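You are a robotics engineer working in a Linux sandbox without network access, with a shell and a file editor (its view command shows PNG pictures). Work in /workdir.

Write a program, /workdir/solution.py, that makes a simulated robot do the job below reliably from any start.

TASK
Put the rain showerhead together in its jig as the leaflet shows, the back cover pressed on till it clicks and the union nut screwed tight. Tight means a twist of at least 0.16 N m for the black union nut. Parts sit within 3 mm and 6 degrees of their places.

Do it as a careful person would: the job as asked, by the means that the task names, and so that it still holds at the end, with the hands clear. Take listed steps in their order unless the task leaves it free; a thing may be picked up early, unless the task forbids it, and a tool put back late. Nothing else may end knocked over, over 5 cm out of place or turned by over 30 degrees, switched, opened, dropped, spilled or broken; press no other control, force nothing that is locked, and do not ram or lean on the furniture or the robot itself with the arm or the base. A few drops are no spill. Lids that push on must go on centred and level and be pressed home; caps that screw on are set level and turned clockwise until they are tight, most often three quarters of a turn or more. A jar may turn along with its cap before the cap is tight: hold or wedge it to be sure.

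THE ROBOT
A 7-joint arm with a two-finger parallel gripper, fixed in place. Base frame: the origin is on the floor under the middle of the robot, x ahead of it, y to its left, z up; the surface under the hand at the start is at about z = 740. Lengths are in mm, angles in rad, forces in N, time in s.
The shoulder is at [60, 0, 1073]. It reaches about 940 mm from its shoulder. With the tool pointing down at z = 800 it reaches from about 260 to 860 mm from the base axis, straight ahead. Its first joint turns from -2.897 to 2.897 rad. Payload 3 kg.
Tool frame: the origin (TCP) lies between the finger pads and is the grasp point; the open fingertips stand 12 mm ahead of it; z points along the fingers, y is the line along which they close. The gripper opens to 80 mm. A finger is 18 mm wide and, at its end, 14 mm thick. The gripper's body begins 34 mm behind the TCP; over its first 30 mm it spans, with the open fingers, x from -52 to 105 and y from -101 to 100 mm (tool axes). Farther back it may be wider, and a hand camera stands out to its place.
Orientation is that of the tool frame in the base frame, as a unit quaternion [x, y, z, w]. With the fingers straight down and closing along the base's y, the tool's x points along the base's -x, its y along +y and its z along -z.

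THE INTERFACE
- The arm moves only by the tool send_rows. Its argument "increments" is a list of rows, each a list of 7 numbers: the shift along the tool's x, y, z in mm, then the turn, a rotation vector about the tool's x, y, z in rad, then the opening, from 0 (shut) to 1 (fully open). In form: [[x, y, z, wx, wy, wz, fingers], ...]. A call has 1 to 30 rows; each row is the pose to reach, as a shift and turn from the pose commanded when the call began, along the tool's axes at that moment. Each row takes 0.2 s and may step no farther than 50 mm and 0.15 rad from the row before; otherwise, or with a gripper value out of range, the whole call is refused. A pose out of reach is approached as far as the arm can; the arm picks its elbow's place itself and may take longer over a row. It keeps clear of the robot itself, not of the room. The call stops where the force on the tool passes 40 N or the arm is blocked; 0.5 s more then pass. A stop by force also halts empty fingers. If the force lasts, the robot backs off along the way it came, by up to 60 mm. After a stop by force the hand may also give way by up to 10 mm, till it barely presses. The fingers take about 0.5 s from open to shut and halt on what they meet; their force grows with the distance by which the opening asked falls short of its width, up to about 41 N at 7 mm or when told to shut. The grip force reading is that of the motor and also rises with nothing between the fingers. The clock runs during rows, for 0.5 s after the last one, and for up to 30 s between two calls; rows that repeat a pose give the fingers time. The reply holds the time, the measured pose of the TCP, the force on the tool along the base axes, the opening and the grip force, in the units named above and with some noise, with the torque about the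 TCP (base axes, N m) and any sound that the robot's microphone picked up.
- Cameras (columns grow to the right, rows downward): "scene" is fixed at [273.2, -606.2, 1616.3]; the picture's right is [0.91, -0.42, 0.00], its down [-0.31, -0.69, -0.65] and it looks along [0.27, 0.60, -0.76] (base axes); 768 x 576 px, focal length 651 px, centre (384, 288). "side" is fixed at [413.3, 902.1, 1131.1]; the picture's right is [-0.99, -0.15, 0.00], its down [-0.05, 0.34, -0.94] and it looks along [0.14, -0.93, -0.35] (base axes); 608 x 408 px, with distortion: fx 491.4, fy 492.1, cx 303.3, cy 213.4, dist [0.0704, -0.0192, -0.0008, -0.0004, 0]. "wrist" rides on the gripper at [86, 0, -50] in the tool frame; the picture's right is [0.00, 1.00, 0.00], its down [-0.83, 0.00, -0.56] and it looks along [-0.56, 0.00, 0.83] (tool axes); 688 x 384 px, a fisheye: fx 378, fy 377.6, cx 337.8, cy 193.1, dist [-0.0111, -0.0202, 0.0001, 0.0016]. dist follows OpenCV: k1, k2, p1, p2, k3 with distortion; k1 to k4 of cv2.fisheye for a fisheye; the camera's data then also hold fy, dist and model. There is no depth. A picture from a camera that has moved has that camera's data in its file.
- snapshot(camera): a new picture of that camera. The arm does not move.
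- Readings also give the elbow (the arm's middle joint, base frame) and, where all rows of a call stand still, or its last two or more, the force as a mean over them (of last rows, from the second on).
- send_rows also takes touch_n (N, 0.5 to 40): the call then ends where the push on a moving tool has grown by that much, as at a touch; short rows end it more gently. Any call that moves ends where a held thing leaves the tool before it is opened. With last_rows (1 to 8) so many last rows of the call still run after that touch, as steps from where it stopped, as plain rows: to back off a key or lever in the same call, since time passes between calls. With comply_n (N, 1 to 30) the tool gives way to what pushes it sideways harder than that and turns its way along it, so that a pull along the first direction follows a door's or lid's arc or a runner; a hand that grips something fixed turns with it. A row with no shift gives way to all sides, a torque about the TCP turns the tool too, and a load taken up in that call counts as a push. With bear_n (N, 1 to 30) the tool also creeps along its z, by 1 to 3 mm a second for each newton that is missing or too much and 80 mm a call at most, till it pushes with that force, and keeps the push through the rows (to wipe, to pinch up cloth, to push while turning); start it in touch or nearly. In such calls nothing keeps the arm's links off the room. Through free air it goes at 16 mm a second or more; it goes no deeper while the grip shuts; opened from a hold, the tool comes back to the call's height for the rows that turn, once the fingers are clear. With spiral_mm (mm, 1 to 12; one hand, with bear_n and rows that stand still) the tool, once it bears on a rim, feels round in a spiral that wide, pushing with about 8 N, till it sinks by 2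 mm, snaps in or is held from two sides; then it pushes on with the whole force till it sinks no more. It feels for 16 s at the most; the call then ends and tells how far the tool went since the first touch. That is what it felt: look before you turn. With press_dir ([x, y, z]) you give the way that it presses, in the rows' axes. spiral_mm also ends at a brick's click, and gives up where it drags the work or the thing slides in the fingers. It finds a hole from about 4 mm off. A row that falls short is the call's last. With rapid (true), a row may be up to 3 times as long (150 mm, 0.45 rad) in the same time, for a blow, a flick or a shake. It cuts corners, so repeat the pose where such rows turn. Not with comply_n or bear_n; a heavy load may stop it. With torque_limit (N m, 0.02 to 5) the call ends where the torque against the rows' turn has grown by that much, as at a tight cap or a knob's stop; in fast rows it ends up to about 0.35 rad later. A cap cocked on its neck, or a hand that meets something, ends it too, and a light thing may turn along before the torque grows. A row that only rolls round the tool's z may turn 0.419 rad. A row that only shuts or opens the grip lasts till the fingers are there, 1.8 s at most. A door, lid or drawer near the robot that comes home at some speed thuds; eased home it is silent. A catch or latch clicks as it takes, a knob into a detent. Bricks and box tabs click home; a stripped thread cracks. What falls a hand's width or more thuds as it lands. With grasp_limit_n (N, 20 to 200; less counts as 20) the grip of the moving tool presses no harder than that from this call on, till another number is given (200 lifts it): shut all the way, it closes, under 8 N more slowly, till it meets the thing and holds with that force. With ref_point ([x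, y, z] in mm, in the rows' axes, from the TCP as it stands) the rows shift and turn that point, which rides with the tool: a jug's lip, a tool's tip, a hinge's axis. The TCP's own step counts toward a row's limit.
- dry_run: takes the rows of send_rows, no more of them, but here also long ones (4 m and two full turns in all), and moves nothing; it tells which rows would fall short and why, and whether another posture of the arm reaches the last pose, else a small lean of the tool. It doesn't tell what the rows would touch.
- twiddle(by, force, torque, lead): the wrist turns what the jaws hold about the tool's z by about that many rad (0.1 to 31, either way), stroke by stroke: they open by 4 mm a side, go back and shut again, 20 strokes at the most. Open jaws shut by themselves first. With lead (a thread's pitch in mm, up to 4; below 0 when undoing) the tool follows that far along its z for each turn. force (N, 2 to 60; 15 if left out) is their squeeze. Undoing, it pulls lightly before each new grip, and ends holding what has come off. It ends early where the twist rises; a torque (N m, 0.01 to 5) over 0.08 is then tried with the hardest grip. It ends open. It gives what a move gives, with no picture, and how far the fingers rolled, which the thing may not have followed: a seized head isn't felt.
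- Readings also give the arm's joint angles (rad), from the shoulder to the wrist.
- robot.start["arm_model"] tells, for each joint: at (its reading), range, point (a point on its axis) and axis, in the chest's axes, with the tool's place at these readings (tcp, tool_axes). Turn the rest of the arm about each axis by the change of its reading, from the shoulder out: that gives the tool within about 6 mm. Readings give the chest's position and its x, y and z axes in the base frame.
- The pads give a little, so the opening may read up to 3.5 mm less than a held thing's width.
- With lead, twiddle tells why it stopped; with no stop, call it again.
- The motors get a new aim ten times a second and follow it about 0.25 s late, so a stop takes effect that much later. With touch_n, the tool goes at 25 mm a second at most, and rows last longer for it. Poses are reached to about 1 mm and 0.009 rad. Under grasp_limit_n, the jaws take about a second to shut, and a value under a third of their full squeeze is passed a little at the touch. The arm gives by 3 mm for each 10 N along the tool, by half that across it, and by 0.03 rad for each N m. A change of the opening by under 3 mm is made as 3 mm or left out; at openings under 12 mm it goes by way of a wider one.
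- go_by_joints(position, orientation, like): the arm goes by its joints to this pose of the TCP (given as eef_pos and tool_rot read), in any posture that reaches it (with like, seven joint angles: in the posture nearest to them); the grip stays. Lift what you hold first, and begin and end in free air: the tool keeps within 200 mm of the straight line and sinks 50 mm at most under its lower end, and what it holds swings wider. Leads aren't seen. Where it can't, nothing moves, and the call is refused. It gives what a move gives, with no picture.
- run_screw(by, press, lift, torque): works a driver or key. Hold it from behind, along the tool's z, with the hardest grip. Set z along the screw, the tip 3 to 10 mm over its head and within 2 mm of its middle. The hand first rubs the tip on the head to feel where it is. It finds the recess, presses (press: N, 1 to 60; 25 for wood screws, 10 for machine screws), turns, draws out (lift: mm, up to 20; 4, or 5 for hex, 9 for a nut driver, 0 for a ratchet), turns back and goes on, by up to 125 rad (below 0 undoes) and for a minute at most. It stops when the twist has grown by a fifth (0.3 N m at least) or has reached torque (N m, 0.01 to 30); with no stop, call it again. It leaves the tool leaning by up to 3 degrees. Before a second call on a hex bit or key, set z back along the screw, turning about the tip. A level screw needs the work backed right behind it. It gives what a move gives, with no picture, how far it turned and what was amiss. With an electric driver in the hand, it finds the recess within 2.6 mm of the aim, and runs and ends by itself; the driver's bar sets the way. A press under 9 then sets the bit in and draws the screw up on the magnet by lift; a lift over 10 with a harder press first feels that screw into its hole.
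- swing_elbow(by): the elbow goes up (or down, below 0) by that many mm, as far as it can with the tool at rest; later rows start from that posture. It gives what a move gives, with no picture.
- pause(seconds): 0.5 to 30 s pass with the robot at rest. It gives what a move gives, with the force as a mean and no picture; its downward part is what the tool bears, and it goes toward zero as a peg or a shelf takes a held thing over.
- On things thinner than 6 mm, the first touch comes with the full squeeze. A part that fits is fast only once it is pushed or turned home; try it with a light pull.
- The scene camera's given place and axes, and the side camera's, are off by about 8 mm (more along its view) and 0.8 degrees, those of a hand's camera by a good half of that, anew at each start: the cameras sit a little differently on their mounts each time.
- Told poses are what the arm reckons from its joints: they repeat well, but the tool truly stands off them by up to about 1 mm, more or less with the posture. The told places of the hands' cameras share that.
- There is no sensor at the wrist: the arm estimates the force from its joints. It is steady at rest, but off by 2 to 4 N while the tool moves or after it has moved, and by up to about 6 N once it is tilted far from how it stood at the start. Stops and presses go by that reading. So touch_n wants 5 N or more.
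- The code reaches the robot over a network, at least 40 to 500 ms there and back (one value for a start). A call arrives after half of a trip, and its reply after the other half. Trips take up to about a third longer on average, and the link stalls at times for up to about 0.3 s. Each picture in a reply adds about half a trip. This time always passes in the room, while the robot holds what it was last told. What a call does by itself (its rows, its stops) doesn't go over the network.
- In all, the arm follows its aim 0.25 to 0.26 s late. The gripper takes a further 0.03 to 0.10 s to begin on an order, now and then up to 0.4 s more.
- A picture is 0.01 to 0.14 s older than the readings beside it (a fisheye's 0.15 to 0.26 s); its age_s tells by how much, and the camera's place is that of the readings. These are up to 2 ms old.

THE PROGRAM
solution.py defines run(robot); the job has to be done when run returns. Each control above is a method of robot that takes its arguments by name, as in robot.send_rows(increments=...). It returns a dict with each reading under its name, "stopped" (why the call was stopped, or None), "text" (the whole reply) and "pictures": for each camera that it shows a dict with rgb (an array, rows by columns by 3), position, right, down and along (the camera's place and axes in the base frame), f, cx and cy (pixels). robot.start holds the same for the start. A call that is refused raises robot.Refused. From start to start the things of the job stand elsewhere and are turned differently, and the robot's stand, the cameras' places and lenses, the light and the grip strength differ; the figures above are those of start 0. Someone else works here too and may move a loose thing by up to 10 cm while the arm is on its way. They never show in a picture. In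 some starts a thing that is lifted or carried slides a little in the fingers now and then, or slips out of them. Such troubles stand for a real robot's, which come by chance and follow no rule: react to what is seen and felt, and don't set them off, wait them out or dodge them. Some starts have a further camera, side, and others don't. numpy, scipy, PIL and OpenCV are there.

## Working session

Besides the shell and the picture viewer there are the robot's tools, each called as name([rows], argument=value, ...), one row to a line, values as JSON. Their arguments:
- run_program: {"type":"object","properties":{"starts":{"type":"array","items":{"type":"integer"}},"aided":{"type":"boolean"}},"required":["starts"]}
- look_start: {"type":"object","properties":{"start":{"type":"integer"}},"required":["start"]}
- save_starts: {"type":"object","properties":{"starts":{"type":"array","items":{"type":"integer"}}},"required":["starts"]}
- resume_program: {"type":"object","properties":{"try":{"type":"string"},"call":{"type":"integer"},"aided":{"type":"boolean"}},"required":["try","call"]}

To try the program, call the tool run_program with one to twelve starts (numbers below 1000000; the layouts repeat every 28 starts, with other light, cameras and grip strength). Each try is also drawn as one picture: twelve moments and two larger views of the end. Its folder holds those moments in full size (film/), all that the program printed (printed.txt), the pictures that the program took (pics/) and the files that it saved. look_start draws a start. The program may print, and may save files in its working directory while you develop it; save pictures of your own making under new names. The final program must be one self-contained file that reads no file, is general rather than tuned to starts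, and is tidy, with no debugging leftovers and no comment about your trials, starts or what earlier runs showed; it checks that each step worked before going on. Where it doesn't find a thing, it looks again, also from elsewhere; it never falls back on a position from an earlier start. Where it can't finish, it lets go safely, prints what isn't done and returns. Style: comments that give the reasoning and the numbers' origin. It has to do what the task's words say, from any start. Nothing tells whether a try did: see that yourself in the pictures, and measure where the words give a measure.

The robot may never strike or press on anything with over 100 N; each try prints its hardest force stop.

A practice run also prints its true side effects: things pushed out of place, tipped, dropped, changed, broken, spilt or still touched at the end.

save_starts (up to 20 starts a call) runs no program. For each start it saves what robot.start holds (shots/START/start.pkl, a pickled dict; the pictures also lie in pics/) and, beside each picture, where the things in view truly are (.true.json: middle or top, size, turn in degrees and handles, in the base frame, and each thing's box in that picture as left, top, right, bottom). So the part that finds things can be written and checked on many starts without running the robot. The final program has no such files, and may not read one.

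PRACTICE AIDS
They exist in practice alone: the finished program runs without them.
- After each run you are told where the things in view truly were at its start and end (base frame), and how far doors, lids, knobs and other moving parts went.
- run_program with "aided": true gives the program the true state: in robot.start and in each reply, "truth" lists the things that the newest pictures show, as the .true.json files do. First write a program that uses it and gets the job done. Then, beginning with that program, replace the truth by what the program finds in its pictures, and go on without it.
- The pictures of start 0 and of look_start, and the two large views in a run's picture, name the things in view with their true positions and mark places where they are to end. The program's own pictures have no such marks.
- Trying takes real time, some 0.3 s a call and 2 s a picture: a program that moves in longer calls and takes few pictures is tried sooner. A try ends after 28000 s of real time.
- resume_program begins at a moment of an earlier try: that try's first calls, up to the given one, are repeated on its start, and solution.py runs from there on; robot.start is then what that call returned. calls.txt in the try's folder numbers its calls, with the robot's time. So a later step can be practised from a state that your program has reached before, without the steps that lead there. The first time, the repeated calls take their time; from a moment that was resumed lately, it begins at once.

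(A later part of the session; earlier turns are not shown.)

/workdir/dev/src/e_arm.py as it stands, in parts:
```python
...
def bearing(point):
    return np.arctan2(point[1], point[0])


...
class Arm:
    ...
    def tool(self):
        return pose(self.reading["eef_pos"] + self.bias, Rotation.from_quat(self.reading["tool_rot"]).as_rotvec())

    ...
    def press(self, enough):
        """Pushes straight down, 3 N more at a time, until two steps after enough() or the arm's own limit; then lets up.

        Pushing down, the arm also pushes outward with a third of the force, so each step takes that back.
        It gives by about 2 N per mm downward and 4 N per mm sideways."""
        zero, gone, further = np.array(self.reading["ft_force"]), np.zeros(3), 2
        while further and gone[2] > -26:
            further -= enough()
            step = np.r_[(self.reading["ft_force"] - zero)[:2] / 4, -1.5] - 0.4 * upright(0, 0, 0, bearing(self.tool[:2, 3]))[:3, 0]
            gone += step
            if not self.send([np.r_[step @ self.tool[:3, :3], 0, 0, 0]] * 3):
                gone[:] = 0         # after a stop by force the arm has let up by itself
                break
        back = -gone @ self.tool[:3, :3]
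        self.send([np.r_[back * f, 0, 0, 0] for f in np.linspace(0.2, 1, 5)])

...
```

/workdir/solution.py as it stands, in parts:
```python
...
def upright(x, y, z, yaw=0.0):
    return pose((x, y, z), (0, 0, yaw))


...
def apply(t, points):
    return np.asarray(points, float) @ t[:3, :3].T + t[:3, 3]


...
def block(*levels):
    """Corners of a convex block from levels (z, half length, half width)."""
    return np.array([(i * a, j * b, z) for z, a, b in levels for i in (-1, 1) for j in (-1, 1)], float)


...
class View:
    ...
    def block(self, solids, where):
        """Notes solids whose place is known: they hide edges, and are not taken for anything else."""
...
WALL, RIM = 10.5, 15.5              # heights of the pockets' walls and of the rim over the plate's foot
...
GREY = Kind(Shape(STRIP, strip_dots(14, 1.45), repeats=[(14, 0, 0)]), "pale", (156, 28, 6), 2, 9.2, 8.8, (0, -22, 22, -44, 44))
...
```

```bash
cd /workdir/dev && sed -n 1,360p src/g_job.py
```

```text
# ---------------------------------------------------------------- what stands where

@dataclass(eq=False)
class Part:
    name: str
    proper: Kind
    seat: tuple                     # x, y, z and yaw of its place in the plate's frame
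    aim: float                      # it may first meet something this far over where it is let go
    slack: float                    # if it stops less than this far over that height, it has gone in
    kind: Kind = None               # the proper kind, or a tipped one after a fall
    where: np.ndarray = None        # None while it is lost
    trail: tuple = ()               # poses near which it was lost
    tried: tuple = ()               # tool poses in which the hand has gone for it
    seated: np.ndarray = None       # its measured pose in the plate's frame, once it is in

    def __post_init__(self):
        self.kind = self.proper

    def lose(self, *trail):
        self.where = self.seated = None
        self.trail = [upright(*t[:2, 3], TABLE, yaw_of(t)) for t in trail]


SURVEYS = ((1070, 0), (1000, 14), (1000, -14))      # height, and degrees to the side


class Bench:
    """Knows what stands on the table, moves the hand clear of it, and looks for what is missing."""

    def __init__(self, robot):
        self.robot, self.arm = robot, Arm(robot)
        self.plate = self.leaflet = None
        self.held = self.grasp = None       # the part in the hand, and the tool's pose in its frame
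        self.taken = None                   # that pose before the fingers shut
        self.upset = False                  # whether the last step broke off
        self.places = []                    # where the parts lay at first
        # The leaflet's order: grey, blue, blue, grey side by side, the spreader across them, the cover,
        # and then the small parts into and onto its neck.
        self.strips = [Part(f"{'grey' if kind is GREY else 'blue'} strip {n + 1}", kind, (0, y, 4, 0), 6, 2.2)
                       for n, (kind, y) in enumerate(zip((GREY, BLUE, BLUE, GREY), POCKETS))]
        self.spreader = Part("spreader", SPREADER, (0, 0, 19, np.pi / 2), 10, 2.5)
        self.cover = Part("back cover", COVER, (0, 0, 11.5, 0), 5, 2.2)
        self.limiter = Part("flow limiter", LIMITER, (0, 0, 36, 0), 5, 1.3)
        self.washer = Part("strainer washer", WASHER, (0, 0, 48, 0), 4, 1.3)
        self.ball = Part("ball joint", BALL, (0, 0, 58, 0), 7, 2)
        self.nut = Part("union nut", NUT, (0, 0, 61, 0), 17, 2.5)
        self.parts = [*self.strips, self.spreader, self.cover, self.limiter, self.washer, self.ball, self.nut]

    def things(self, *without, jig=True):
        """(solids, pose) of all that is known to stand on the table."""
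        found = [(p.kind.shape.solids, p.where if p.seated is None else self.plate @ p.seated)
                 for p in self.parts if p.where is not None and p is not self.held and p not in without]
        if self.leaflet is not None:
            found.append(([LEAFLET_STAND], self.leaflet))
        return found + [(JIG, self.plate)] * (jig and self.plate is not None)

    def load(self):
        """Points on the hand and on what it holds, in the tool frame."""
        points = [BODY, finger_points(self.arm.opening)]
        if self.held:
            shape = self.held.kind.shape
            points.append(apply(inv(self.grasp), np.vstack([*shape.solids, shape.points[::4]])))
        return np.vstack(points)

    def travel(self, target):
        """Goes to a pose with the hand and its load 15 mm clear of everything.

        A load rises only where it must, so that it has not far to fall."""
        start, room, points = self.arm.tool, Room(self.things()), self.load()
        path, heights = [start, *between(start, target, 15)], []
        # The arm reaches farthest at about z = 900, where its wrist is level with the shoulder.
        z = start[2, 3] if self.held else np.median([start[2, 3], target[2, 3], 900])
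        for p in path:
            swept = apply(raised(p, -p[2, 3]), points)
            while z < 1050 and min(room.clearance(swept + (0, 0, z)), swept[:, 2].min() + z - TABLE) < 15:
                z += 5
            heights.append(z)
        # The arm lags, so each height is reached two steps early.
        heights = np.r_[heights[2:], z, z] if self.held else np.full(len(path), z)
        corners = [0, *(1 + np.flatnonzero(np.diff(heights, 2))), len(path) - 1]
        self.arm.move(*(raised(path[i], heights[i] - path[i][2, 3]) for i in corners), target, step=25 if self.held else 40)

    def look_from(self, tool):
        self.travel(tool)
        return self.arm.look()

    def look_at(self, point, distance, lean, yaw=None):
        """Looks at a point from whichever side suits the arm; with a `yaw`, along that line if it can."""
        room, ahead = Room(self.things()), bearing(point)

        def cost(tool):
            aside = 0 if yaw is None else abs(wrap(yaw_of(tool @ DOWNWARD) - yaw, np.pi))
            return strain(tool) + 3 * crowding(room.clearance(apply(tool, BODY)) - 10) + aside
        self.arm.opening = 80
        return self.look_from(min((looking_at(point, distance, ahead + rad(turn), rad(lean + more))
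                                   for more in (0, 15) for turn in range(-90, 181, 30)), key=cost))

    # ------------------------------------------------------------ the first look round

    def jig_views(self):
        """Pictures in which to look for the jig: from the fixed cameras, then from the hand where it stands."""
        for camera in ("scene", "side"):
            if camera in self.robot.start["pictures"]:
                yield View(self.robot.snapshot(camera=camera)["pictures"][camera])
        here = self.arm.tool[:3, 3]
        for turn in (0, -60, 60):
            self.arm.move(hand((*here[:2], 1080), bearing(here) + rad(turn)))
            yield self.arm.look()

    def find_plate(self):
        """Finds the face plate, and from six sides how the wrist camera truly sits."""
        self.arm.grip(80)
        for view in self.jig_views():
            for score, jig in jig_spots(view, (250, 0), 700)[:1]:
                if score > 0.3 and self.measure_plate(jig[:3, 3] + (0, 0, 14)):
                    return
        raise Setback("the jig was not found")

    def measure_plate(self, centre):
        views, sightings = [], []
        # Turns show the camera's offset from the tool's axis, leans its height.
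        for turn, lean, distance in ((0, -25, 290), (-80, 0, 230), (0, 0, 230), (80, 0, 230), (165, 0, 230), (165, -30, 230)):
            self.arm.move(looking_at(centre, distance, bearing(centre) + rad(turn), rad(lean)))
            view = self.arm.look()
            sighting = plate_in(view, centre)
            if sighting is not None:
                views.append(view)
                sightings.append(sighting)
                centre = sightings[0][:3, 3]
        if len(views) < 4:
            return False
        mount, plate, miss = calibrate(views, sightings)
        if miss > 2.5:
            return False
        self.arm.mount, self.plate = mount, upright(*plate[:3, 3], yaw_of(plate))
        return True

    def survey(self, height, shift):
        """Six overlapping pictures of the table on both sides of the jig."""
        views = []
        self.arm.opening = 80
        for radius, turn, lean in ((640, 0, -5), (640, 32, -5), (420, 45, -15), (420, 0, -15), (420, -45, -15), (640, -32, -5)):
            b = bearing(self.plate[:2, 3]) + rad(turn + shift)
            views.append(self.look_from(hand((radius * np.cos(b), radius * np.sin(b), height), b, rad(lean))))
        self.arm.unwind()
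        return views

    def find_leaflet(self, views):
        behind = 1.3 * self.plate[:2, 3]
        found = [(score, view, where) for view in views for score, where in leaflet_spots(view, behind, bearing(behind))[:1]]
        found.sort(key=lambda f: -f[0])
        fits = [fit(view, LEAFLET, where, (4, 20, 1, 0, 0.5, 1.5), *[v for v in views if v is not view])
                for score, view, where in found[:3] if score > 0.5]
        if fits:
            self.leaflet = max(fits, key=lambda f: f[1])[0]

    def table_spots(self, kind, views):
        """(score, view, pose) of the places on the free table that look like a kind of part, the best first."""
        views = [view.past(self.things()) for view in views]
        return sorted(((score, view, where) for view in views for score, where in
                       part_spots(view, kind, apply(view.told, (0, 0, view.eye[2] - TABLE)), 400)[:4]), key=lambda f: -f[0])

    def find(self, part, views):
        """Looks for a part that stands on the table as it should."""
        kind, best = part.kind, 0.35
        for score, view, guess in self.table_spots(kind, views)[:14]:
            if score < best:
                break
            spread = (3, 3, 0.5, 0, 0, 2 * (kind.ways <= 4))
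            where, support = fit(view, kind.shape, guess, spread)
            # From afar a grey strip's holes are too small to see, so it is told by not being the spreader.
            if kind is GREY and fit(view, SPREADER.shape, guess, spread)[1] > 0.7:
                continue
            score *= (1 + support) / 2 if kind is GREY else support
            if score > best and (kind is not SPREADER or support > 0.7):
                where = where if support > 0.6 else guess
                best, part.where = score, upright(*where[:2, 3], TABLE, yaw_of(where))

    def find_all(self):
        """Surveys until every loose part is found. The plainest go first, and are then not taken for others."""
        order = (COVER, BLUE, SPREADER, GREY, NUT, LIMITER, WASHER, BALL)
        for height, shift in SURVEYS:
            missing = sorted((p for p in self.parts if p.where is None), key=lambda p: order.index(p.proper))
            if missing or self.leaflet is None:
                views = self.survey(height, shift)
                if self.leaflet is None:
                    self.find_leaflet(views)
                for part in missing:
                    self.find(part, views)
        self.places = [p.where[:2, 3] for p in self.parts if p.where is not None]

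    # ------------------------------------------------------------ a part that has fallen or been moved

    def track_down(self, part):
        """Finds a lost part, however it lies: first round where it was lost, then all over the table."""
        if part.trail and self.look_round(part, part.trail[-1]):
            return
        for height, shift in SURVEYS:
            if any(self.look_round(part, clue) for clue in self.clues(part, self.survey(height, shift))):
                return
        raise Stuck(f"the {part.name} was not found")

    def look_round(self, part, where):
        view = self.look_at(where[:3, 3], 320, STRAIGHT_DOWN)
        return any(self.examine(part, clue) for clue in self.clues(part, [view]))

    def clues(self, part, views):
        """The three likeliest places of a lost part. Large ones fall near their trail; small ones may be on the cover."""
        kind = part.proper
        found = [(score, where) for score, _, where in self.table_spots(kind, views)]
        for view in views:
            if kind not in TIPPED:
                clear = view.past(self.things())
                fits = [fit(clear, kind.shape, raised(where, 15), (6, 6, 4, 0, 0, 5)) for where in part.trail]
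                found += [(support, raised(where, TABLE - where[2, 3])) for where, support in fits]
            elif self.cover.seated is not None:
                found += cover_spots(view, kind, self.plate)
        taken = [p.where for p in self.parts if p.where is not None and (p.seated is None or p.proper is kind)]
        clues = []
        for score, where in sorted(found, key=lambda f: -f[0]):
            if score > 0.25 and not any(coincide(where, other, kind) for other in clues + taken):
                clues.append(where)
        return clues[:3]

    def examine(self, part, clue):
        """Looks at a place from above and from the side, and fits the part to it in every way that it may lie."""
        proper, (x, y, z), yaw = part.proper, clue[:3, 3], yaw_of(clue)
        views = [self.look_at((x, y, z + 10), 200, lean, yaw + np.pi / 2).past(self.things()) for lean in (STRAIGHT_DOWN, 5)]
        if proper in TIPPED:
            side, head = TIPPED[proper]
            tries = [(kind, upright(x, y, z), (5, 5, 2, 0, 0, 0)) for kind in (proper, head)]
            tries += [(side, upright(x, y, z, rad(turn)), (10, 6, 0.5, 0, 0, 8)) for turn in range(0, 360, 24)]
        else:
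            tries = [(proper, upright(x, y, TABLE, yaw), (4, 4, 1, 1, 0.3, 3))]
            tries += [(proper, upright(x, y, TABLE + up, yaw) @ pose(turn=(rad(roll), 0, 0)), (4, 4, 4, 7, 5, 3))
                      for up in (6, 15, 24, 33) for roll in ((0,) if proper is COVER else (0, -20, 20))]
        fits = [(*fit(views[0], kind.shape, guess, spread, views[1]), kind) for kind, guess, spread in tries]
        # A pose that lies mostly hidden in something else fits well on too few edges.
        fits = [(where, support * ramp(views[0].sees(apply(where, kind.shape.points)).mean(), 0.3, 0.6), kind)
                for where, support, kind in fits]
        where, support, kind = max(fits, key=lambda f: f[1] + 0.04 * (f is fits[0]))
        if support < 0.55 * kind.distinct:
            return False
        if kind.ways > 4 and proper in (LIMITER, WASHER):       # the washer is alike on both faces
            kind = TIPPED[proper][1] if proper is LIMITER and not shows_dots(views[0], where) else proper
        rests = abs(where[2, 3] - z) < 3 and tilt_of(where) < rad(1.5)
        part.kind, part.where = kind, upright(*where[:2, 3], z, yaw_of(where)) if rests else where
        return True

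    def follow_up(self, part, view, doubt):
        """Measures a loose part anew in a close picture, to within about `doubt` mm; says whether it is there."""
        kind = part.kind
        spread = (doubt, doubt, 0.4, 0, 0, 0.7 * doubt * (kind.ways <= 4))
        where, support = fit(view.past(self.things(part)), kind.shape, part.where, spread)
        # A long part that was shifted along itself still bears out half of its edges; chrome shows few from afar.
        if support > (0.6 if kind.ways == 2 else 0.3 if doubt > 2 else 0.45) * kind.distinct:
            part.where = where
            return True
        part.lose(part.where)
        return False

    def measure_head(self, view):
        """The plate lies loose in its jig, so it is measured anew by whatever shows on it."""
        if self.cover.seated is not None:
            shape, offset, others = COVER.shape, self.cover.seated, self.things(*self.parts[:8], jig=False)
        else:
            marks = [m for s in self.strips for m in (
                pocket_dots(s.seat[1]) if s.seated is None else [moved(s.seated, m) for m in s.kind.shape.marks])]
            shape, offset, others = Shape(marks=marks), np.eye(4), self.things(*self.strips, jig=False)
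        if self.held:
            others = others + [(self.held.kind.shape.solids, view.tool @ inv(self.grasp))]
        where, support = fit(view.past(others), shape, self.plate @ offset, (0.8, 0.8, 0.1, 0.03, 0.03, 0.4))
        if support > 0.5:
            plate = where @ inv(offset)
            self.plate = upright(*plate[:2, 3], self.plate[2, 3], yaw_of(plate))


# ---------------------------------------------------------------- the job

LEAD = 2.0 / (2 * np.pi)    # mm per rad of the nut's thread
NUT_TOP = 81.0              # over the plate's foot, once it is tight


class Job(Bench):
    """Puts the parts in one after the other, and mends what goes wrong."""

    tight = False           # whether the nut is

    # ------------------------------------------------------------ choosing a grip

    def room_for(self, part):
        """A function that tells how much room a tool pose leaves the hand and its fingers, opened for the part."""
        everything, others = Room(self.things()), Room(self.things(part))
        fingers = finger_points(part.kind.opening)

        def room(tool):
            body = apply(tool, BODY)
            return min(everything.clearance(body), body[:, 2].min() - TABLE, others.clearance(apply(tool, fingers)))
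        return room

    def plan(self, part):
        """The cheapest grip that suits both where the part lies and where it goes; one that has failed costs more.

        Returns the part's pose, turned as the grip needs it, and the tool's pose in that frame."""
        kind, room = part.kind, self.room_for(part)
        options = grips(kind)
        if kind is not part.proper:
            options.insert(0, (-3, tipping_grip(kind)))
        best = np.inf, None, None
        for cost, grasp in options:
            if cost >= best[0]:
                break
            if kind is part.proper:
                cost += self.best_goal(part, grasp)[0]
            for where in alike(kind, part.where):
                tool = where @ grasp
                if cost + strain(tool) < best[0]:
                    total = cost + strain(tool) + crowding(room(tool)) + 2 * sum(likeness(tool, t) for t in part.tried)
                    best = min(best, (total, where, grasp), key=lambda b: b[0])
        return best[1:]

    def best_goal(self, part, grasp):
        """Of the turns in which the part may sit, the one that suits the arm with this grip: (cost, turn)."""
        room, seat = Room(self.things(part)), self.let_go_at(part)
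        options = sorted(((strain(goal @ grasp), goal) for goal in alike(part.kind, seat)), key=lambda o: o[0])[:4]
        cost, goal = min(((cost + crowding(room.clearance(apply(goal @ grasp, BODY))), goal) for cost, goal in options),
                         key=lambda o: o[0])
        return cost, inv(seat) @ goal

    def let_go_at(self, part):
        """The limiter and the washer are let go in the neck's mouth, since the fingers do not fit into it."""
        if part in (self.limiter, self.washer):
            return self.plate @ upright(0, 0, NECK_TOP + 0.7 - part.kind.tips)
        return self.plate @ upright(*part.seat)

    # ------------------------------------------------------------ taking a part

    def slide_clear(self, part, grasp):
        """Slides a long part under the shut fingertips to where this grip has room and is within reach."""
        arm, room, others = self.arm, self.room_for(part), Room(self.things(part))
        outline, tool = apply(part.where, part.kind.shape.points), part.where @ grasp
        ways = [pose(apply(part.where @ upright(0, 0, 0, a), (d, 0, 0)) - part.where[:3, 3])
                for d in (12, 24, 40) for a in rad(np.arange(0, 360, 30))]
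        way = max(ways, key=lambda w: min(room(w @ tool), spare_reach(w @ tool) - 8, others.clearance(apply(w, outline)) + 3, 10))
        top = (*part.where[:2, 3], outline[:, 2].max() + 12)
        tools = [hand(top, yaw_of(part.where) + k * np.pi / 2, rad(lean)) for lean in (0, 15, -15, 30, -30) for k in range(4)]
        tool = min(tools, key=lambda t: strain(t) + strain(way @ t) + tilt_of(t @ DOWNWARD)
                   + crowding(min(others.clearance(apply(p, BODY)) for p in (t, way @ t))))
        arm.opening = 0
        self.travel(raised(tool, 12))
        arm.lower(18)
        tool = raised(arm.tool, -1.5)       # about 4 N
        arm.follow([tool, *between(tool, way @ tool, 3)])
        arm.move(raised(arm.tool, 40))
        part.where = way @ part.where

    def close_in(self, part, grasp):
        """One look from well above the part and one from close by; says whether it lies as the grip was planned."""
```

```bash
cd /workdir/dev && sed -n 361,700p src/g_job.py
```

```text
        self.arm.opening = part.kind.opening
        # The first look is from back along the fingers, so that a leaning hand sees the whole part too.
        for back, up, doubt in ((95, 0, 3), (0, 35, 2)):
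            before = part.where
            tool = raised(before @ grasp @ pose((0, 0, -back)), up)
            if spare_reach(tool) > 3 and not self.follow_up(part, self.look_from(tool), doubt):
                return False
            change = six(inv(before) @ part.where)
            if np.linalg.norm(change[:3]) > 8 or abs(change[5]) > rad(8):
                return False
        return True

    def approach(self, part):
        """Brings the open hand over a part, wherever it is by now; returns the tool pose that grips it."""
        for attempt in range(7):
            if part.where is None:
                self.track_down(part)
            part.where, grasp = self.plan(part)
            part.tried += (part.where @ grasp,)
            slides = part.kind.ways == 2 and part.where[2, 3] < TABLE + 3 and attempt < 5
            if spare_reach(part.where @ grasp) < 6:
                if not slides:
                    raise Stuck(f"the {part.name} is out of reach")
                self.slide_clear(part, grasp)
            elif self.close_in(part, grasp):
                if not slides or self.room_for(part)(part.where @ grasp) > 2:
                    return part.where @ grasp
                self.slide_clear(part, grasp)
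        raise Setback(f"the {part.name} does not stay in place")

    def take(self, part):
        arm, tool = self.arm, self.approach(part)
        arm.settle(raised(tool, 14), 0.6)
        if arm.lower(arm.tool[2, 3] - tool[2, 3]):
            if arm.tool[2, 3] > tool[2, 3] + 2.5:
                part.lose(part.where)
                raise Setback(f"the hand met something on the way down to the {part.name}")
            arm.move(raised(arm.tool, 0.8))
        arm.clasp(part.kind.pinch)
        self.held, self.taken = part, inv(part.where) @ arm.tool
        self.grasp = squared(self.taken, part.kind)
        if not self.holding:
            raise Setback(f"the {part.name} is not in the hand")

    @property
    def holding(self):
        # The fingers reach the pinch even if they are empty; then the motor reads no force.
        return abs(self.arm.width - self.held.kind.width) < 6 and self.arm.reading["grip_force"] > 0.5

    def check_grip(self, view):
        """Measures how the part sits in the hand; it may have slid."""
        part, kind = self.held, self.held.kind
        shape = kind.shape
        # Rubber narrows in the grip: a strip by 3.5 percent, the washer as far as the fingers go.
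        if kind in (GREY, BLUE, WASHER):
            shape = shape.narrowed((self.arm.width + 0.25) / kind.width if kind is WASHER else 0.965)
        spread = np.array((0.5, 0.3, 0.3, 0.3, 0.7, 0) if kind.ways > 4 else (1.5, 1.5 if kind is COVER else 0.5, 0.5, 2, 1, 1))
        guess = view.tool @ inv(self.grasp)
        # It may sit square, have stayed askew between the pads, have slid down as far as they reach, or have slid
        # any way. The bolder guesses have to fit better.
        guesses = [(0, guess, spread)]
        if kind in (GREY, BLUE):
            guesses.append((0.06, view.tool @ inv(self.taken), spread + (0, 1.5, 0.5, 3, 0, 0)))
        for drop in np.arange(0, max(shape.points[:, 2].max() - kind.tips - 3, 1), 6):
            guesses += [(0.06, raised(guess, -drop - 3), spread + (0, 0, 2.5, 0, 0, 0)),
                        (0.15, raised(guess, -drop), spread + (3, 0, 3, 3 * (kind.ways == 2), 5, 0))]
        _, where, support = max(((doubt, *fit(view, shape, *g)) for doubt, *g in guesses), key=lambda f: f[2] - f[0])
        if support < 0.45 or not self.holding:
            raise Setback(f"the {part.name} does not show where it should in the hand")
        self.grasp = inv(where) @ view.tool

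    def set_down(self, part):
        """Puts the part on a free place of the table; one that is in the tipping grip is turned top up on the way.

        The part's x points across the line from the base, where the wrist leans freely both ways."""
        arm, room, points = self.arm, Room(self.things()), self.load()
        lean = tilt_of(self.grasp @ DOWNWARD)
        options = []
        next_grip = self.grasp if part.kind is part.proper else tipping_grip(part.kind)
        # There is table where parts lay at first, and so also halfway between two such places.
        for place in np.mean(list(itertools.combinations_with_replacement(self.places, 2)), 1):
            flat = upright(*place, TABLE, bearing(place) + np.pi / 2)
            for angle in (92, 87, 82, 77, 72) if part.kind is not part.proper and lean > rad(42) else (0,):
                tool = flat @ pose(turn=(0, -rad(angle), 0)) @ self.grasp
                tool = raised(tool, TABLE - apply(tool, points)[:, 2].min())
                near = np.vstack([apply(tool, points), apply(flat @ next_grip, BODY)])
                options.append((strain(tool) + crowding(room.clearance(near) - 15) - angle / 30
                                + 3 * crowding(apply(tool, BODY)[:, 2].min() - TABLE + 7), tool))
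        tool = min(options, key=lambda o: o[0])[1]
        self.travel(raised(tool, 16))
        arm.lower(19)
        self.let_go(10)
        part.lose(tool @ inv(self.grasp))

    def let_go(self, wider):
        arm, part = self.arm, self.held
        arm.grip(part.kind.width + wider)
        part.where, self.held = arm.tool @ inv(self.grasp), None
        arm.move(raised(arm.tool, 8), raised(arm.tool, 60))

    # ------------------------------------------------------------ putting it in

    def put(self, part):
        arm = self.arm
        turn = self.best_goal(part, self.grasp)[1]
        for attempt in range(3):
            tool = raised(self.let_go_at(part) @ turn @ self.grasp, 54 if part is self.nut else 28)
            if attempt:
                arm.move(raised(arm.tool, tool[2, 3] - arm.tool[2, 3]))
            else:
                self.travel(tool)
            view = arm.look()
            self.check_grip(view)
            if part is not self.cover:      # the cover hides the plate
                self.measure_head(view)
            tool = self.let_go_at(part) @ turn @ self.grasp
            if part is self.nut:            # its eye has to pass over the stem, which may lean
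                tool = pose((*(apply(self.plate @ self.ball.seated, (0, 0, 44)) - self.plate[:3, 3])[:2], 0)) @ tool
            if arm.sink_to(tool, part.aim, part.slack):
                break
        else:
            raise Setback(f"the {part.name} does not go in")
        if part in self.strips:
            # The fingers open by way of 17 mm. So that they strike nothing, the tips first rise
            # over the pocket's wall, or over the plate's rim beside a grey strip.
            rise = self.plate[2, 3] + (RIM if part.kind is GREY else WALL) + 1.2 - apply(arm.tool, block((12.5, 9, 16)))[:, 2].min()
            if rise > 0.4:
                arm.settle(raised(arm.tool, rise), 1)
        self.let_go(3.5 if part in self.strips else 8)

    def feel(self, level, opening, touch=7):
        """Feels down the head's axis; returns how far over a level of the plate the fingertips touch."""
        arm = self.arm
        top = apply(self.plate, (0, 0, level + 12.6))
        over = raised(hand(top, swing_and_twist(arm.tool)[1] + bearing(top)), 14)
        arm.move(over)
        arm.grip(opening)
        arm.lower(13.5 + touch / 2, touch)      # the arm gives by 0.5 mm per N
        height = arm.tool[2, 3] - top[2]
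        arm.move(over)
        return height

    def inspect_neck(self, part):
        """Looks whether the limiter or the washer lies in the neck, and pats it in if it has stuck in the mouth."""
        point = apply(self.plate, (0, 0, part.seat[2] + 10))
        view = self.look_from(looking_at(point, 150, bearing(point) + swing_and_twist(self.arm.tool)[1], rad(-30)))
        self.measure_head(view)
        # The limiter's tint is 0.3 and the washer's -0.8; half of it will do.
        shows = tint_in_neck(view, self.plate, part.seat[2] + 11) / (0.3 if part is self.limiter else -0.8) > 0.5
        if not shows or all(self.feel(NECK_TOP, 0, touch) > 2 for touch in (7, 14, 21)):
            return False
        part.kind, part.where, part.seated = part.proper, self.plate @ upright(*part.seat), upright(*part.seat)
        return True

    def inspect(self, part, near):
        """Looks whether the part sits in its place, turned about as `near`; if in doubt, from a second side too."""
        if part in (self.limiter, self.washer):
            return self.inspect_neck(part)
        kind = part.proper
        seat = min(alike(kind, self.plate @ upright(*part.seat)), key=lambda w: abs(wrap(yaw_of(w) - yaw_of(near))))
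        offset, point = inv(self.plate) @ seat, apply(self.plate, (0, 0, part.seat[2] + 10))
        twist = swing_and_twist(self.arm.tool)[1]
        for turn in (twist, twist + np.copysign(1.6, 0.8 - twist)):
            view = self.look_from(looking_at(point, 190, bearing(point) + turn))
            self.measure_head(view.past([(kind.shape.solids, self.plate @ offset)]))
            where, support = fit(view, kind.shape, self.plate @ offset, (1, 1, 0.5, 1, 1, kind.ways <= 4))
            found = inv(self.plate) @ where
            # The nut is black on black and shows fewer edges. A long part with one end up on a wall tilts by over 2 degrees.
            level = kind.ways > 4 or abs(found[2, 0]) < np.sin(rad(2))
            if support > (0.3 if part is self.nut else 0.5) and level and np.linalg.norm((found - offset)[:3, 3]) < 2.5:
                part.kind, part.where = kind, where
                part.seated = found if part is self.ball else upright(*found[:2, 3], part.seat[2], yaw_of(found))
                if part is self.cover:      # from now on it stands in for the plate, which it hides
                    self.plate, part.seated = self.plate @ part.seated @ inv(offset), offset
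                return True
        return False

    def install(self, part):
        if part.where is None and part.trail:
            # What slipped right over its place may have fallen into it.
            last, seat = part.trail[-1], self.plate @ upright(*part.seat)
            if np.hypot(*(last - seat)[:2, 3]) < 12 and self.inspect(part, last):
                return
        self.take(part)
        # A part on its head takes two quarter turns, and each may take a move to a better place first.
        for _ in range(6):
            if part.kind is not part.proper:
                self.set_down(part)
                self.take(part)
        if part.kind is not part.proper:
            raise Setback(f"the {part.name} does not stand up")
        self.put(part)
        if not self.inspect(part, part.where):
            part.lose(part.where)
            raise Setback(f"the {part.name} does not sit in its place")

    @property
    def clicked(self):
        """The cover clicks as it takes, and pops if it springs off again."""
        return self.arm.heard.rfind("snap") > self.arm.heard.rfind("pop")

    def press_cover(self):
        """Presses on the neck with shut fingers until the cover clicks.

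        The push has to be central, straight and kept up past the click: with one side down only, the cover springs off again."""
        arm = self.arm
        if self.cover.seated is None or self.clicked:
            return
        top = apply(self.plate @ self.cover.seated, (0, 0, 54 if self.ball.seated is None else 92))
        tool = hand(top + (0, 0, 12), bearing(top))
        self.travel(raised(tool, 12))
        arm.grip(0)
        arm.settle(raised(tool, 5), 0.6)
        arm.lower(9)
        arm.press(lambda: self.clicked)
        arm.move(raised(arm.tool, 30))
        if not self.clicked:
            raise Setback("the back cover did not click")

    def turn_nut(self, height, calls, step, limit):
        """Takes a fresh grip on the nut, `height` mm over its tight place, and turns it clockwise by 0.5 rad a call.

        A grip off the thread's axis drags the hand round in a circle, and some 14 N to the side lever the cover off.
        So the hand gives way before each call, and the middle of its circle is the axis from then on.
        Returns how far it turned, and whether the twist reached the limit."""
        arm = self.arm
        tool = hand(apply(self.plate, (0, 0, NUT_TOP + max(height, 0) - 7)), bearing(self.plate[:2, 3]) + TWIST[1])
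        arm.grip(54)
        arm.move(raised(tool, arm.tool[2, 3] - tool[2, 3]))
        arm.settle(tool)
        zero = arm.reading
        arm.clasp()
        if abs(arm.width - NUT.width) > 4:
            raise Setback("the union nut is not in the hand")
        circle, stopped = [], False
        while len(circle) < calls and self.clicked and not stopped:
            way = arm.side_push(zero) / 4       # mm, at about 4 N per mm
            arm.send([np.r_[way + (0, 0, LEAD * a), 0, 0, a] for a in np.arange(step, 0.501, step)], torque_limit=limit)
            circle.append(arm.tool[:3, 3])
            stopped = "torque" in str(arm.reading["stopped"]) or arm.reading["moment"][2] - zero["moment"][2] > limit
        turned = TWIST[1] - swing_and_twist(arm.tool)[1]
        arm.grip(54)
        if not self.clicked:
            raise Setback("the back cover has sprung off")
        if turned > 4:
            self.plate = upright(*np.mean(circle, 0)[:2], self.plate[2, 3], yaw_of(self.plate))
        return turned, stopped

    def tighten_nut(self):
        """Turns the nut in strokes of 5 rad, all that the last joint allows, till it resists twice running and is down.

        The twist reading is off by up to 0.15 N m and its noise can end a stroke, so a stop counts only
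        if a short, slow stroke then meets 0.55 N m: well over the 0.16 N m asked for, and harmless to the thread."""
        self.press_cover()
        axis = apply(self.plate, (0, 0, NUT_TOP + 40))
        self.arm.opening = 54
        self.travel(hand(axis, bearing(axis) + TWIST[1]))
        height = self.nut.seat[2] + 28 - NUT_TOP
        for _ in range(10):
            turned, stopped = self.turn_nut(height, 10, 0.1, 0.35)
            height -= LEAD * turned
            if stopped and self.turn_nut(height, 1, 0.025, 0.55)[1]:
                height = self.feel(NUT_TOP, 27)         # with a finger on either side of the stem
                if height < 2:
                    self.tight = True
                    return
        raise Setback("the union nut does not get tight")

    # ------------------------------------------------------------ the whole

    def recover(self):
        """After a setback: notes where a part fell or puts it down, and takes the hand clear."""
        arm, part = self.arm, self.held
        if part and not self.holding:
            # It is missed up to a second after it fell, so the last 150 mm of its way count.
            self.held = None
            part.lose(*(tool @ inv(self.grasp) for tool in between(part.where @ self.grasp, arm.tool, 10)[-15:]))
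        if not self.held:
            arm.grip(max(arm.opening, arm.width + 6))
        if arm.tool[2, 3] < 900:
            arm.follow(between(arm.tool, raised(arm.tool, 20 if self.held else 50)))
        if self.held:
            self.set_down(part)

    def attempt(self, step, *parts):
        """Runs a step, and again after each setback, up to six times."""
        for _ in range(6):
            try:
                if self.upset:
                    self.recover()
                self.upset = False
                return step(*parts)
            except Setback as setback:
                self.upset = True
                print(f"Setback: {setback}.")
        raise Stuck("the same step failed six times")

    def assemble(self):
        # The leaflet leaves the order of the strips free. The far ones go first, while nothing else is in their way.
        strips = sorted(self.strips, key=lambda s: 0 if s.where is None else -np.hypot(*s.where[:2, 3]))
        for part in strips + self.parts[4:]:
            if part.seated is None:
                self.attempt(self.install, part)
            self.attempt(self.press_cover)
        self.attempt(self.tighten_nut)
        self.attempt(self.press_cover)

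    def withdraw(self):
        """Leaves nothing in the hand and the hand well over the work, as far as the arm still follows."""
        with contextlib.suppress(Setback):
            if self.upset or self.held:
                self.recover()
        with contextlib.suppress(Setback):
            self.arm.move(raised(self.arm.tool, max(0, 960 - self.arm.tool[2, 3])))

    def undone(self):
        return [f"{part.name} in place" for part in self.parts if part.seated is None] \
            + ["back cover clicked"] * (not self.clicked) + ["union nut tight"] * (not self.tight)


def run(robot):
    job = Job(robot)
    try:
        job.attempt(job.find_plate)
        job.attempt(job.find_all)
        job.assemble()
    except Stuck as reason:
        print(f"Stopping: {reason}.")
    job.withdraw()
    print(f"Not done: {', '.join(job.undone())}." if job.undone() else "The showerhead is together and its nut is tight.")
```

```bash
cd /workdir/runs && ls 055_start62; cat 055_start62/printed.txt | tail -30; grep -n -i -E "TINT|feel" 055_start62/dev.txt | head -20; cat ../dev/build.sh; cat ../dev/tr.sh
```

```text
calls.txt
dev.txt
film
film.png
log.pkl
pics
printed.txt
solution.py
states.pkl
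The showerhead is together and its nut is tight.
240:  173 TINT 0.30
241:173 feel
242:   174 t=314 move<feel<<genexpr> n=6  p=[644.0, 106.6, 841.3] F=[0.2, 0.4, 1.2] Mz=0.03 w=28.1/0.0   
243:   175 t=315 grip<feel<<genexpr> n=4  p=[644.0, 106.6, 841.3] F=[0.3, 0.3, 1.2] Mz=0.02 w=0.0/30.2   
244:   176 t=318 lower<feel<<genexpr> n=9 {'touch_n': 7} p=[644.0, 106.8, 826.7] F=[-2.3, -0.9, 6.3] Mz=-0.02 w=0.0/29.8   
245:   177 t=319 move<feel<<genexpr> n=2  p=[643.4, 105.5, 838.2] F=[-0.3, -0.8, 0.7] Mz=0.03 w=0.0/29.8   
274:  195 TINT -0.82
275:195 feel
276:   196 t=351 move<feel<<genexpr> n=6  p=[644.3, 105.9, 840.8] F=[0.3, -0.3, -0.2] Mz=0.05 w=27.3/0.0   
277:   197 t=353 grip<feel<<genexpr> n=4  p=[644.5, 105.9, 840.8] F=[0.4, -0.2, -0.3] Mz=0.06 w=0.0/27.8   
278:   198 t=355 lower<feel<<genexpr> n=9 {'touch_n': 7} p=[644.0, 106.1, 826.7] F=[-0.5, 0.2, 0.5] Mz=0.07 w=0.0/27.8  STOP stopped in row 9: the force on the tool changed by as much as was asked; the commanded pos 
279:   199 t=356 move<feel<<genexpr> n=2  p=[644.5, 106.8, 840.0] F=[0.6, -0.1, 0.5] Mz=-0.1 w=0.0/28.3   
451:341 feel
452:   342 t=615 move<feel<tighten_nut n=2  p=[643.0, 105.9, 858.0] F=[0.3, 0.2, -0.5] Mz=-0.01 w=54.3/0.0   
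453:   343 t=616 grip<feel<tighten_nut n=4  p=[642.9, 105.8, 857.8] F=[0.2, 0.2, -0.5] Mz=-0.01 w=27.3/0.1   
454:   344 t=619 lower<feel<tighten_nut n=9 {'touch_n': 7} p=[643.4, 105.5, 844.0] F=[0.4, -1.1, 1.7] Mz=0.02 w=27.3/0.0  STOP stopped in row 9: the force on the tool changed by as much as was asked; the commanded pos 
455:   345 t=620 move<feel<tighten_nut n=2  p=[643.3, 106.0, 857.1] F=[1.6, -1.1, 1.0] Mz=-0.07 w=27.3/0.1   
#!/bin/bash
# build.sh [extra files]: dev build with call log;  build.sh final: plain build
cd /workdir
if [ "$1" = final ]; then cat dev/src/*.py > solution.py; else cat dev/src/*.py "$@" dev/wrap.py > solution.py; fi
python -m pyflakes solution.py 2>/dev/null; python -c "import ast;ast.parse(open('solution.py').read())"; wc -l solution.py
#!/bin/bash
# tr.sh run from to : trace between two call numbers, shortened
awk -v a=$2 -v b=$3 '{n=$1+0; if ($1 ~ /^[0-9]+$/) c=n; if (c>=a && c<=b) print}' /workdir/runs/$1/dev.txt | sed "s/STOP stopped in row \([0-9]*\): the force on the tool changed.*/TOUCH\1/; s/{'touch_n': 7.0}//; s/\.0\([],]\)/\1/g; s/, /,/g; s/  */ /g; s/<run//g; s/<attempt//; s/<install//; s/ Mz=[-0-9.]*//" | cut -c1-${4:-150}
```

```bash
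cd /workdir/runs && cat 055_start66/printed.txt | tail -30; cd ../dev; ./tr.sh 055_start66 30 44 200
```

```text
Setback: the arm did not get through (stopped in row 16: the held thing left the tool; the commanded pose is now the measured one).
Setback: the arm did not get through (stopped in row 6: the held thing left the tool; the commanded pose is now the measured one).
Setback: the arm did not get through (stopped in row 6: the held thing left the tool; the commanded pose is now the measured one).
Setback: the arm did not get through (stopped in row 8: the held thing left the tool; the commanded pose is now the measured one).
The showerhead is together and its nut is tight.
 30 t=98 move<travel<look_from n=20 p=[573.9,30.9,902] F=[-1.5,0.9,-0.1] w=18.4/0.1 
 31 t=102 move<travel<look_from n=13 p=[677.3,261.2,856.9] F=[-1.3,1.3,-0.1] w=18.4/0.1 
 32 FIT follow_up s=0.91 d=[0.8 0.3 -0.1 -0.0 0.0 -0.1] est [671.6,283.4,747.4] true blue [672,283,747] -79.0 0 [740,755]
 33 t=105 move<travel<look_from n=7 p=[677,261.8,795] F=[-1.4,2.5,-0.3] w=18.4/0.0 
 34 FIT follow_up s=0.84 d=[0.1 0.1 0.0 -0.0 0.0 0] est [671.5,283.5,747.4] true blue [672,283,747] -79.0 0 [740,755]
 35 t=107 move<settle<take n=2 p=[676.5,261.8,773.3] F=[-0.5,1.6,-0.6] w=18.4/0.1 
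 36 t=108 move<settle<take n=2 p=[676.3,262.1,773.8] F=[-0.6,2.3,-0.9] w=18.4/0.1 
 37 t=109 move<settle<take n=2 p=[677,262,774.2] F=[-0.2,2.3,-1.3] w=18.4/0.0 
 38 t=112 lower<take n=8 p=[676.9,262.3,759.9] F=[-0.3,2,0.4] w=18.4/0.1 
 39 t=114 grip<clasp<take n=4 {'grasp_limit_n': 20} p=[677,262.4,759.7] F=[-0.3,1.5,-0.1] w=9.2/18.6 
 40 t=115 grip<clasp<take n=4 {'grasp_limit_n': 200} p=[677,262.3,759.5] F=[-0.3,1.5,-0.1] w=8.5/48.3 
40 put blue strip 3
 41 t=119 move<travel<put n=20 p=[644.5,80.1,804.3] F=[-0.6,1,0.2] w=0.0/0.0 STOP stopped in row 16: the held thing left the tool; the commanded pose is now the measured on 
41 SETBACK in put: the arm did not get through (stopped in row 16: the held thing left the tool; the commanded pose is now the measured one)
41 recover
 42 t=121 grip<recover n=4 p=[644.5,80,804.3] F=[-1,1.4,0.3] w=6.1/0.0 
 43 t=122 recover<assemble n=2 p=[643.7,79.9,853.9] F=[-1.9,0.1,-0.7] w=6.1/0.1 
43 take blue strip 3
43 track_down blue strip 3
 44 t=126 move<travel<look_from n=17 p=[675.2,127.9,971.3] F=[-0.7,1.7,0.2] w=79.9/0.0 
```

```bash
cd /workdir/dev && awk 'length>125 {print FILENAME": "FNR": "length}' src/*.py; grep -n "six times\|range(6)" src/*.py; grep -n -i -E "start [0-9]|trial|earlier run|debug|TODO|truth" src/*.py
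```

```text
src/b_shapes.py: 52: 127
src/c_vision.py: 174: 128
src/d_parts.py: 50: 127
src/d_parts.py: 82: 129
src/d_parts.py: 120: 126
src/e_arm.py: 173: 132
src/f_plan.py: 55: 126
src/g_job.py: 124: 126
src/g_job.py: 144: 128
src/g_job.py: 346: 130
src/g_job.py: 348: 126
src/g_job.py: 417: 128
src/g_job.py: 486: 132
src/g_job.py: 565: 129
src/e_arm.py:137:        for attempt in range(6):
src/g_job.py:546:        for _ in range(6):
src/g_job.py:646:        """Runs a step, and again after each setback, up to six times."""
src/g_job.py:647:        for _ in range(6):
src/g_job.py:656:        raise Stuck("the same step failed six times")
```

```bash
cd /workdir/dev && python - <<'E'
import re
def sub(f,a,b):
    s=open(f).read(); assert s.count(a)==1,(f,a,s.count(a)); open(f,'w').write(s.replace(a,b))
sub('src/e_arm.py','''        zero, gone, further = np.array(self.reading["ft_force"]), np.zeros(3), 2
''','''        zero, gone, further = np.array(self.reading["ft_force"]), np.zeros(3), 2
        outward = upright(0, 0, 0, bearing(self.tool[:2, 3]))[:3, 0]
''')
sub('src/e_arm.py','''- 0.4 * upright(0, 0, 0, bearing(self.tool[:2, 3]))[:3, 0]
''','''- 0.4 * outward
''')
sub('src/g_job.py','''            rise = self.plate[2, 3] + (RIM if part.kind is GREY else WALL) + 1.2 - apply(arm.tool, block((12.5, 9, 16)))[:, 2].min()
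''','''            tips = apply(arm.tool, block((12.5, 9, 16)))[:, 2].min()
            rise = self.plate[2, 3] + (RIM if part.kind is GREY else WALL) + 1.2 - tips
''')
sub('src/g_job.py','''up to six times."""
        for _ in range(6):''','''up to eight times."""
        for _ in range(8):''')
sub('src/g_job.py','failed six times','failed eight times')
E
./build.sh final; tail -15 ../solution.py; cp ../solution.py final_056.py
```

```text
1569 solution.py
    def undone(self):
        return [f"{part.name} in place" for part in self.parts if part.seated is None] \
            + ["back cover clicked"] * (not self.clicked) + ["union nut tight"] * (not self.tight)


def run(robot):
    job = Job(robot)
    try:
        job.attempt(job.find_plate)
        job.attempt(job.find_all)
        job.assemble()
    except Stuck as reason:
        print(f"Stopping: {reason}.")
    job.withdraw()
    print(f"Not done: {', '.join(job.undone())}." if job.undone() else "The showerhead is together and its nut is tight.")
```

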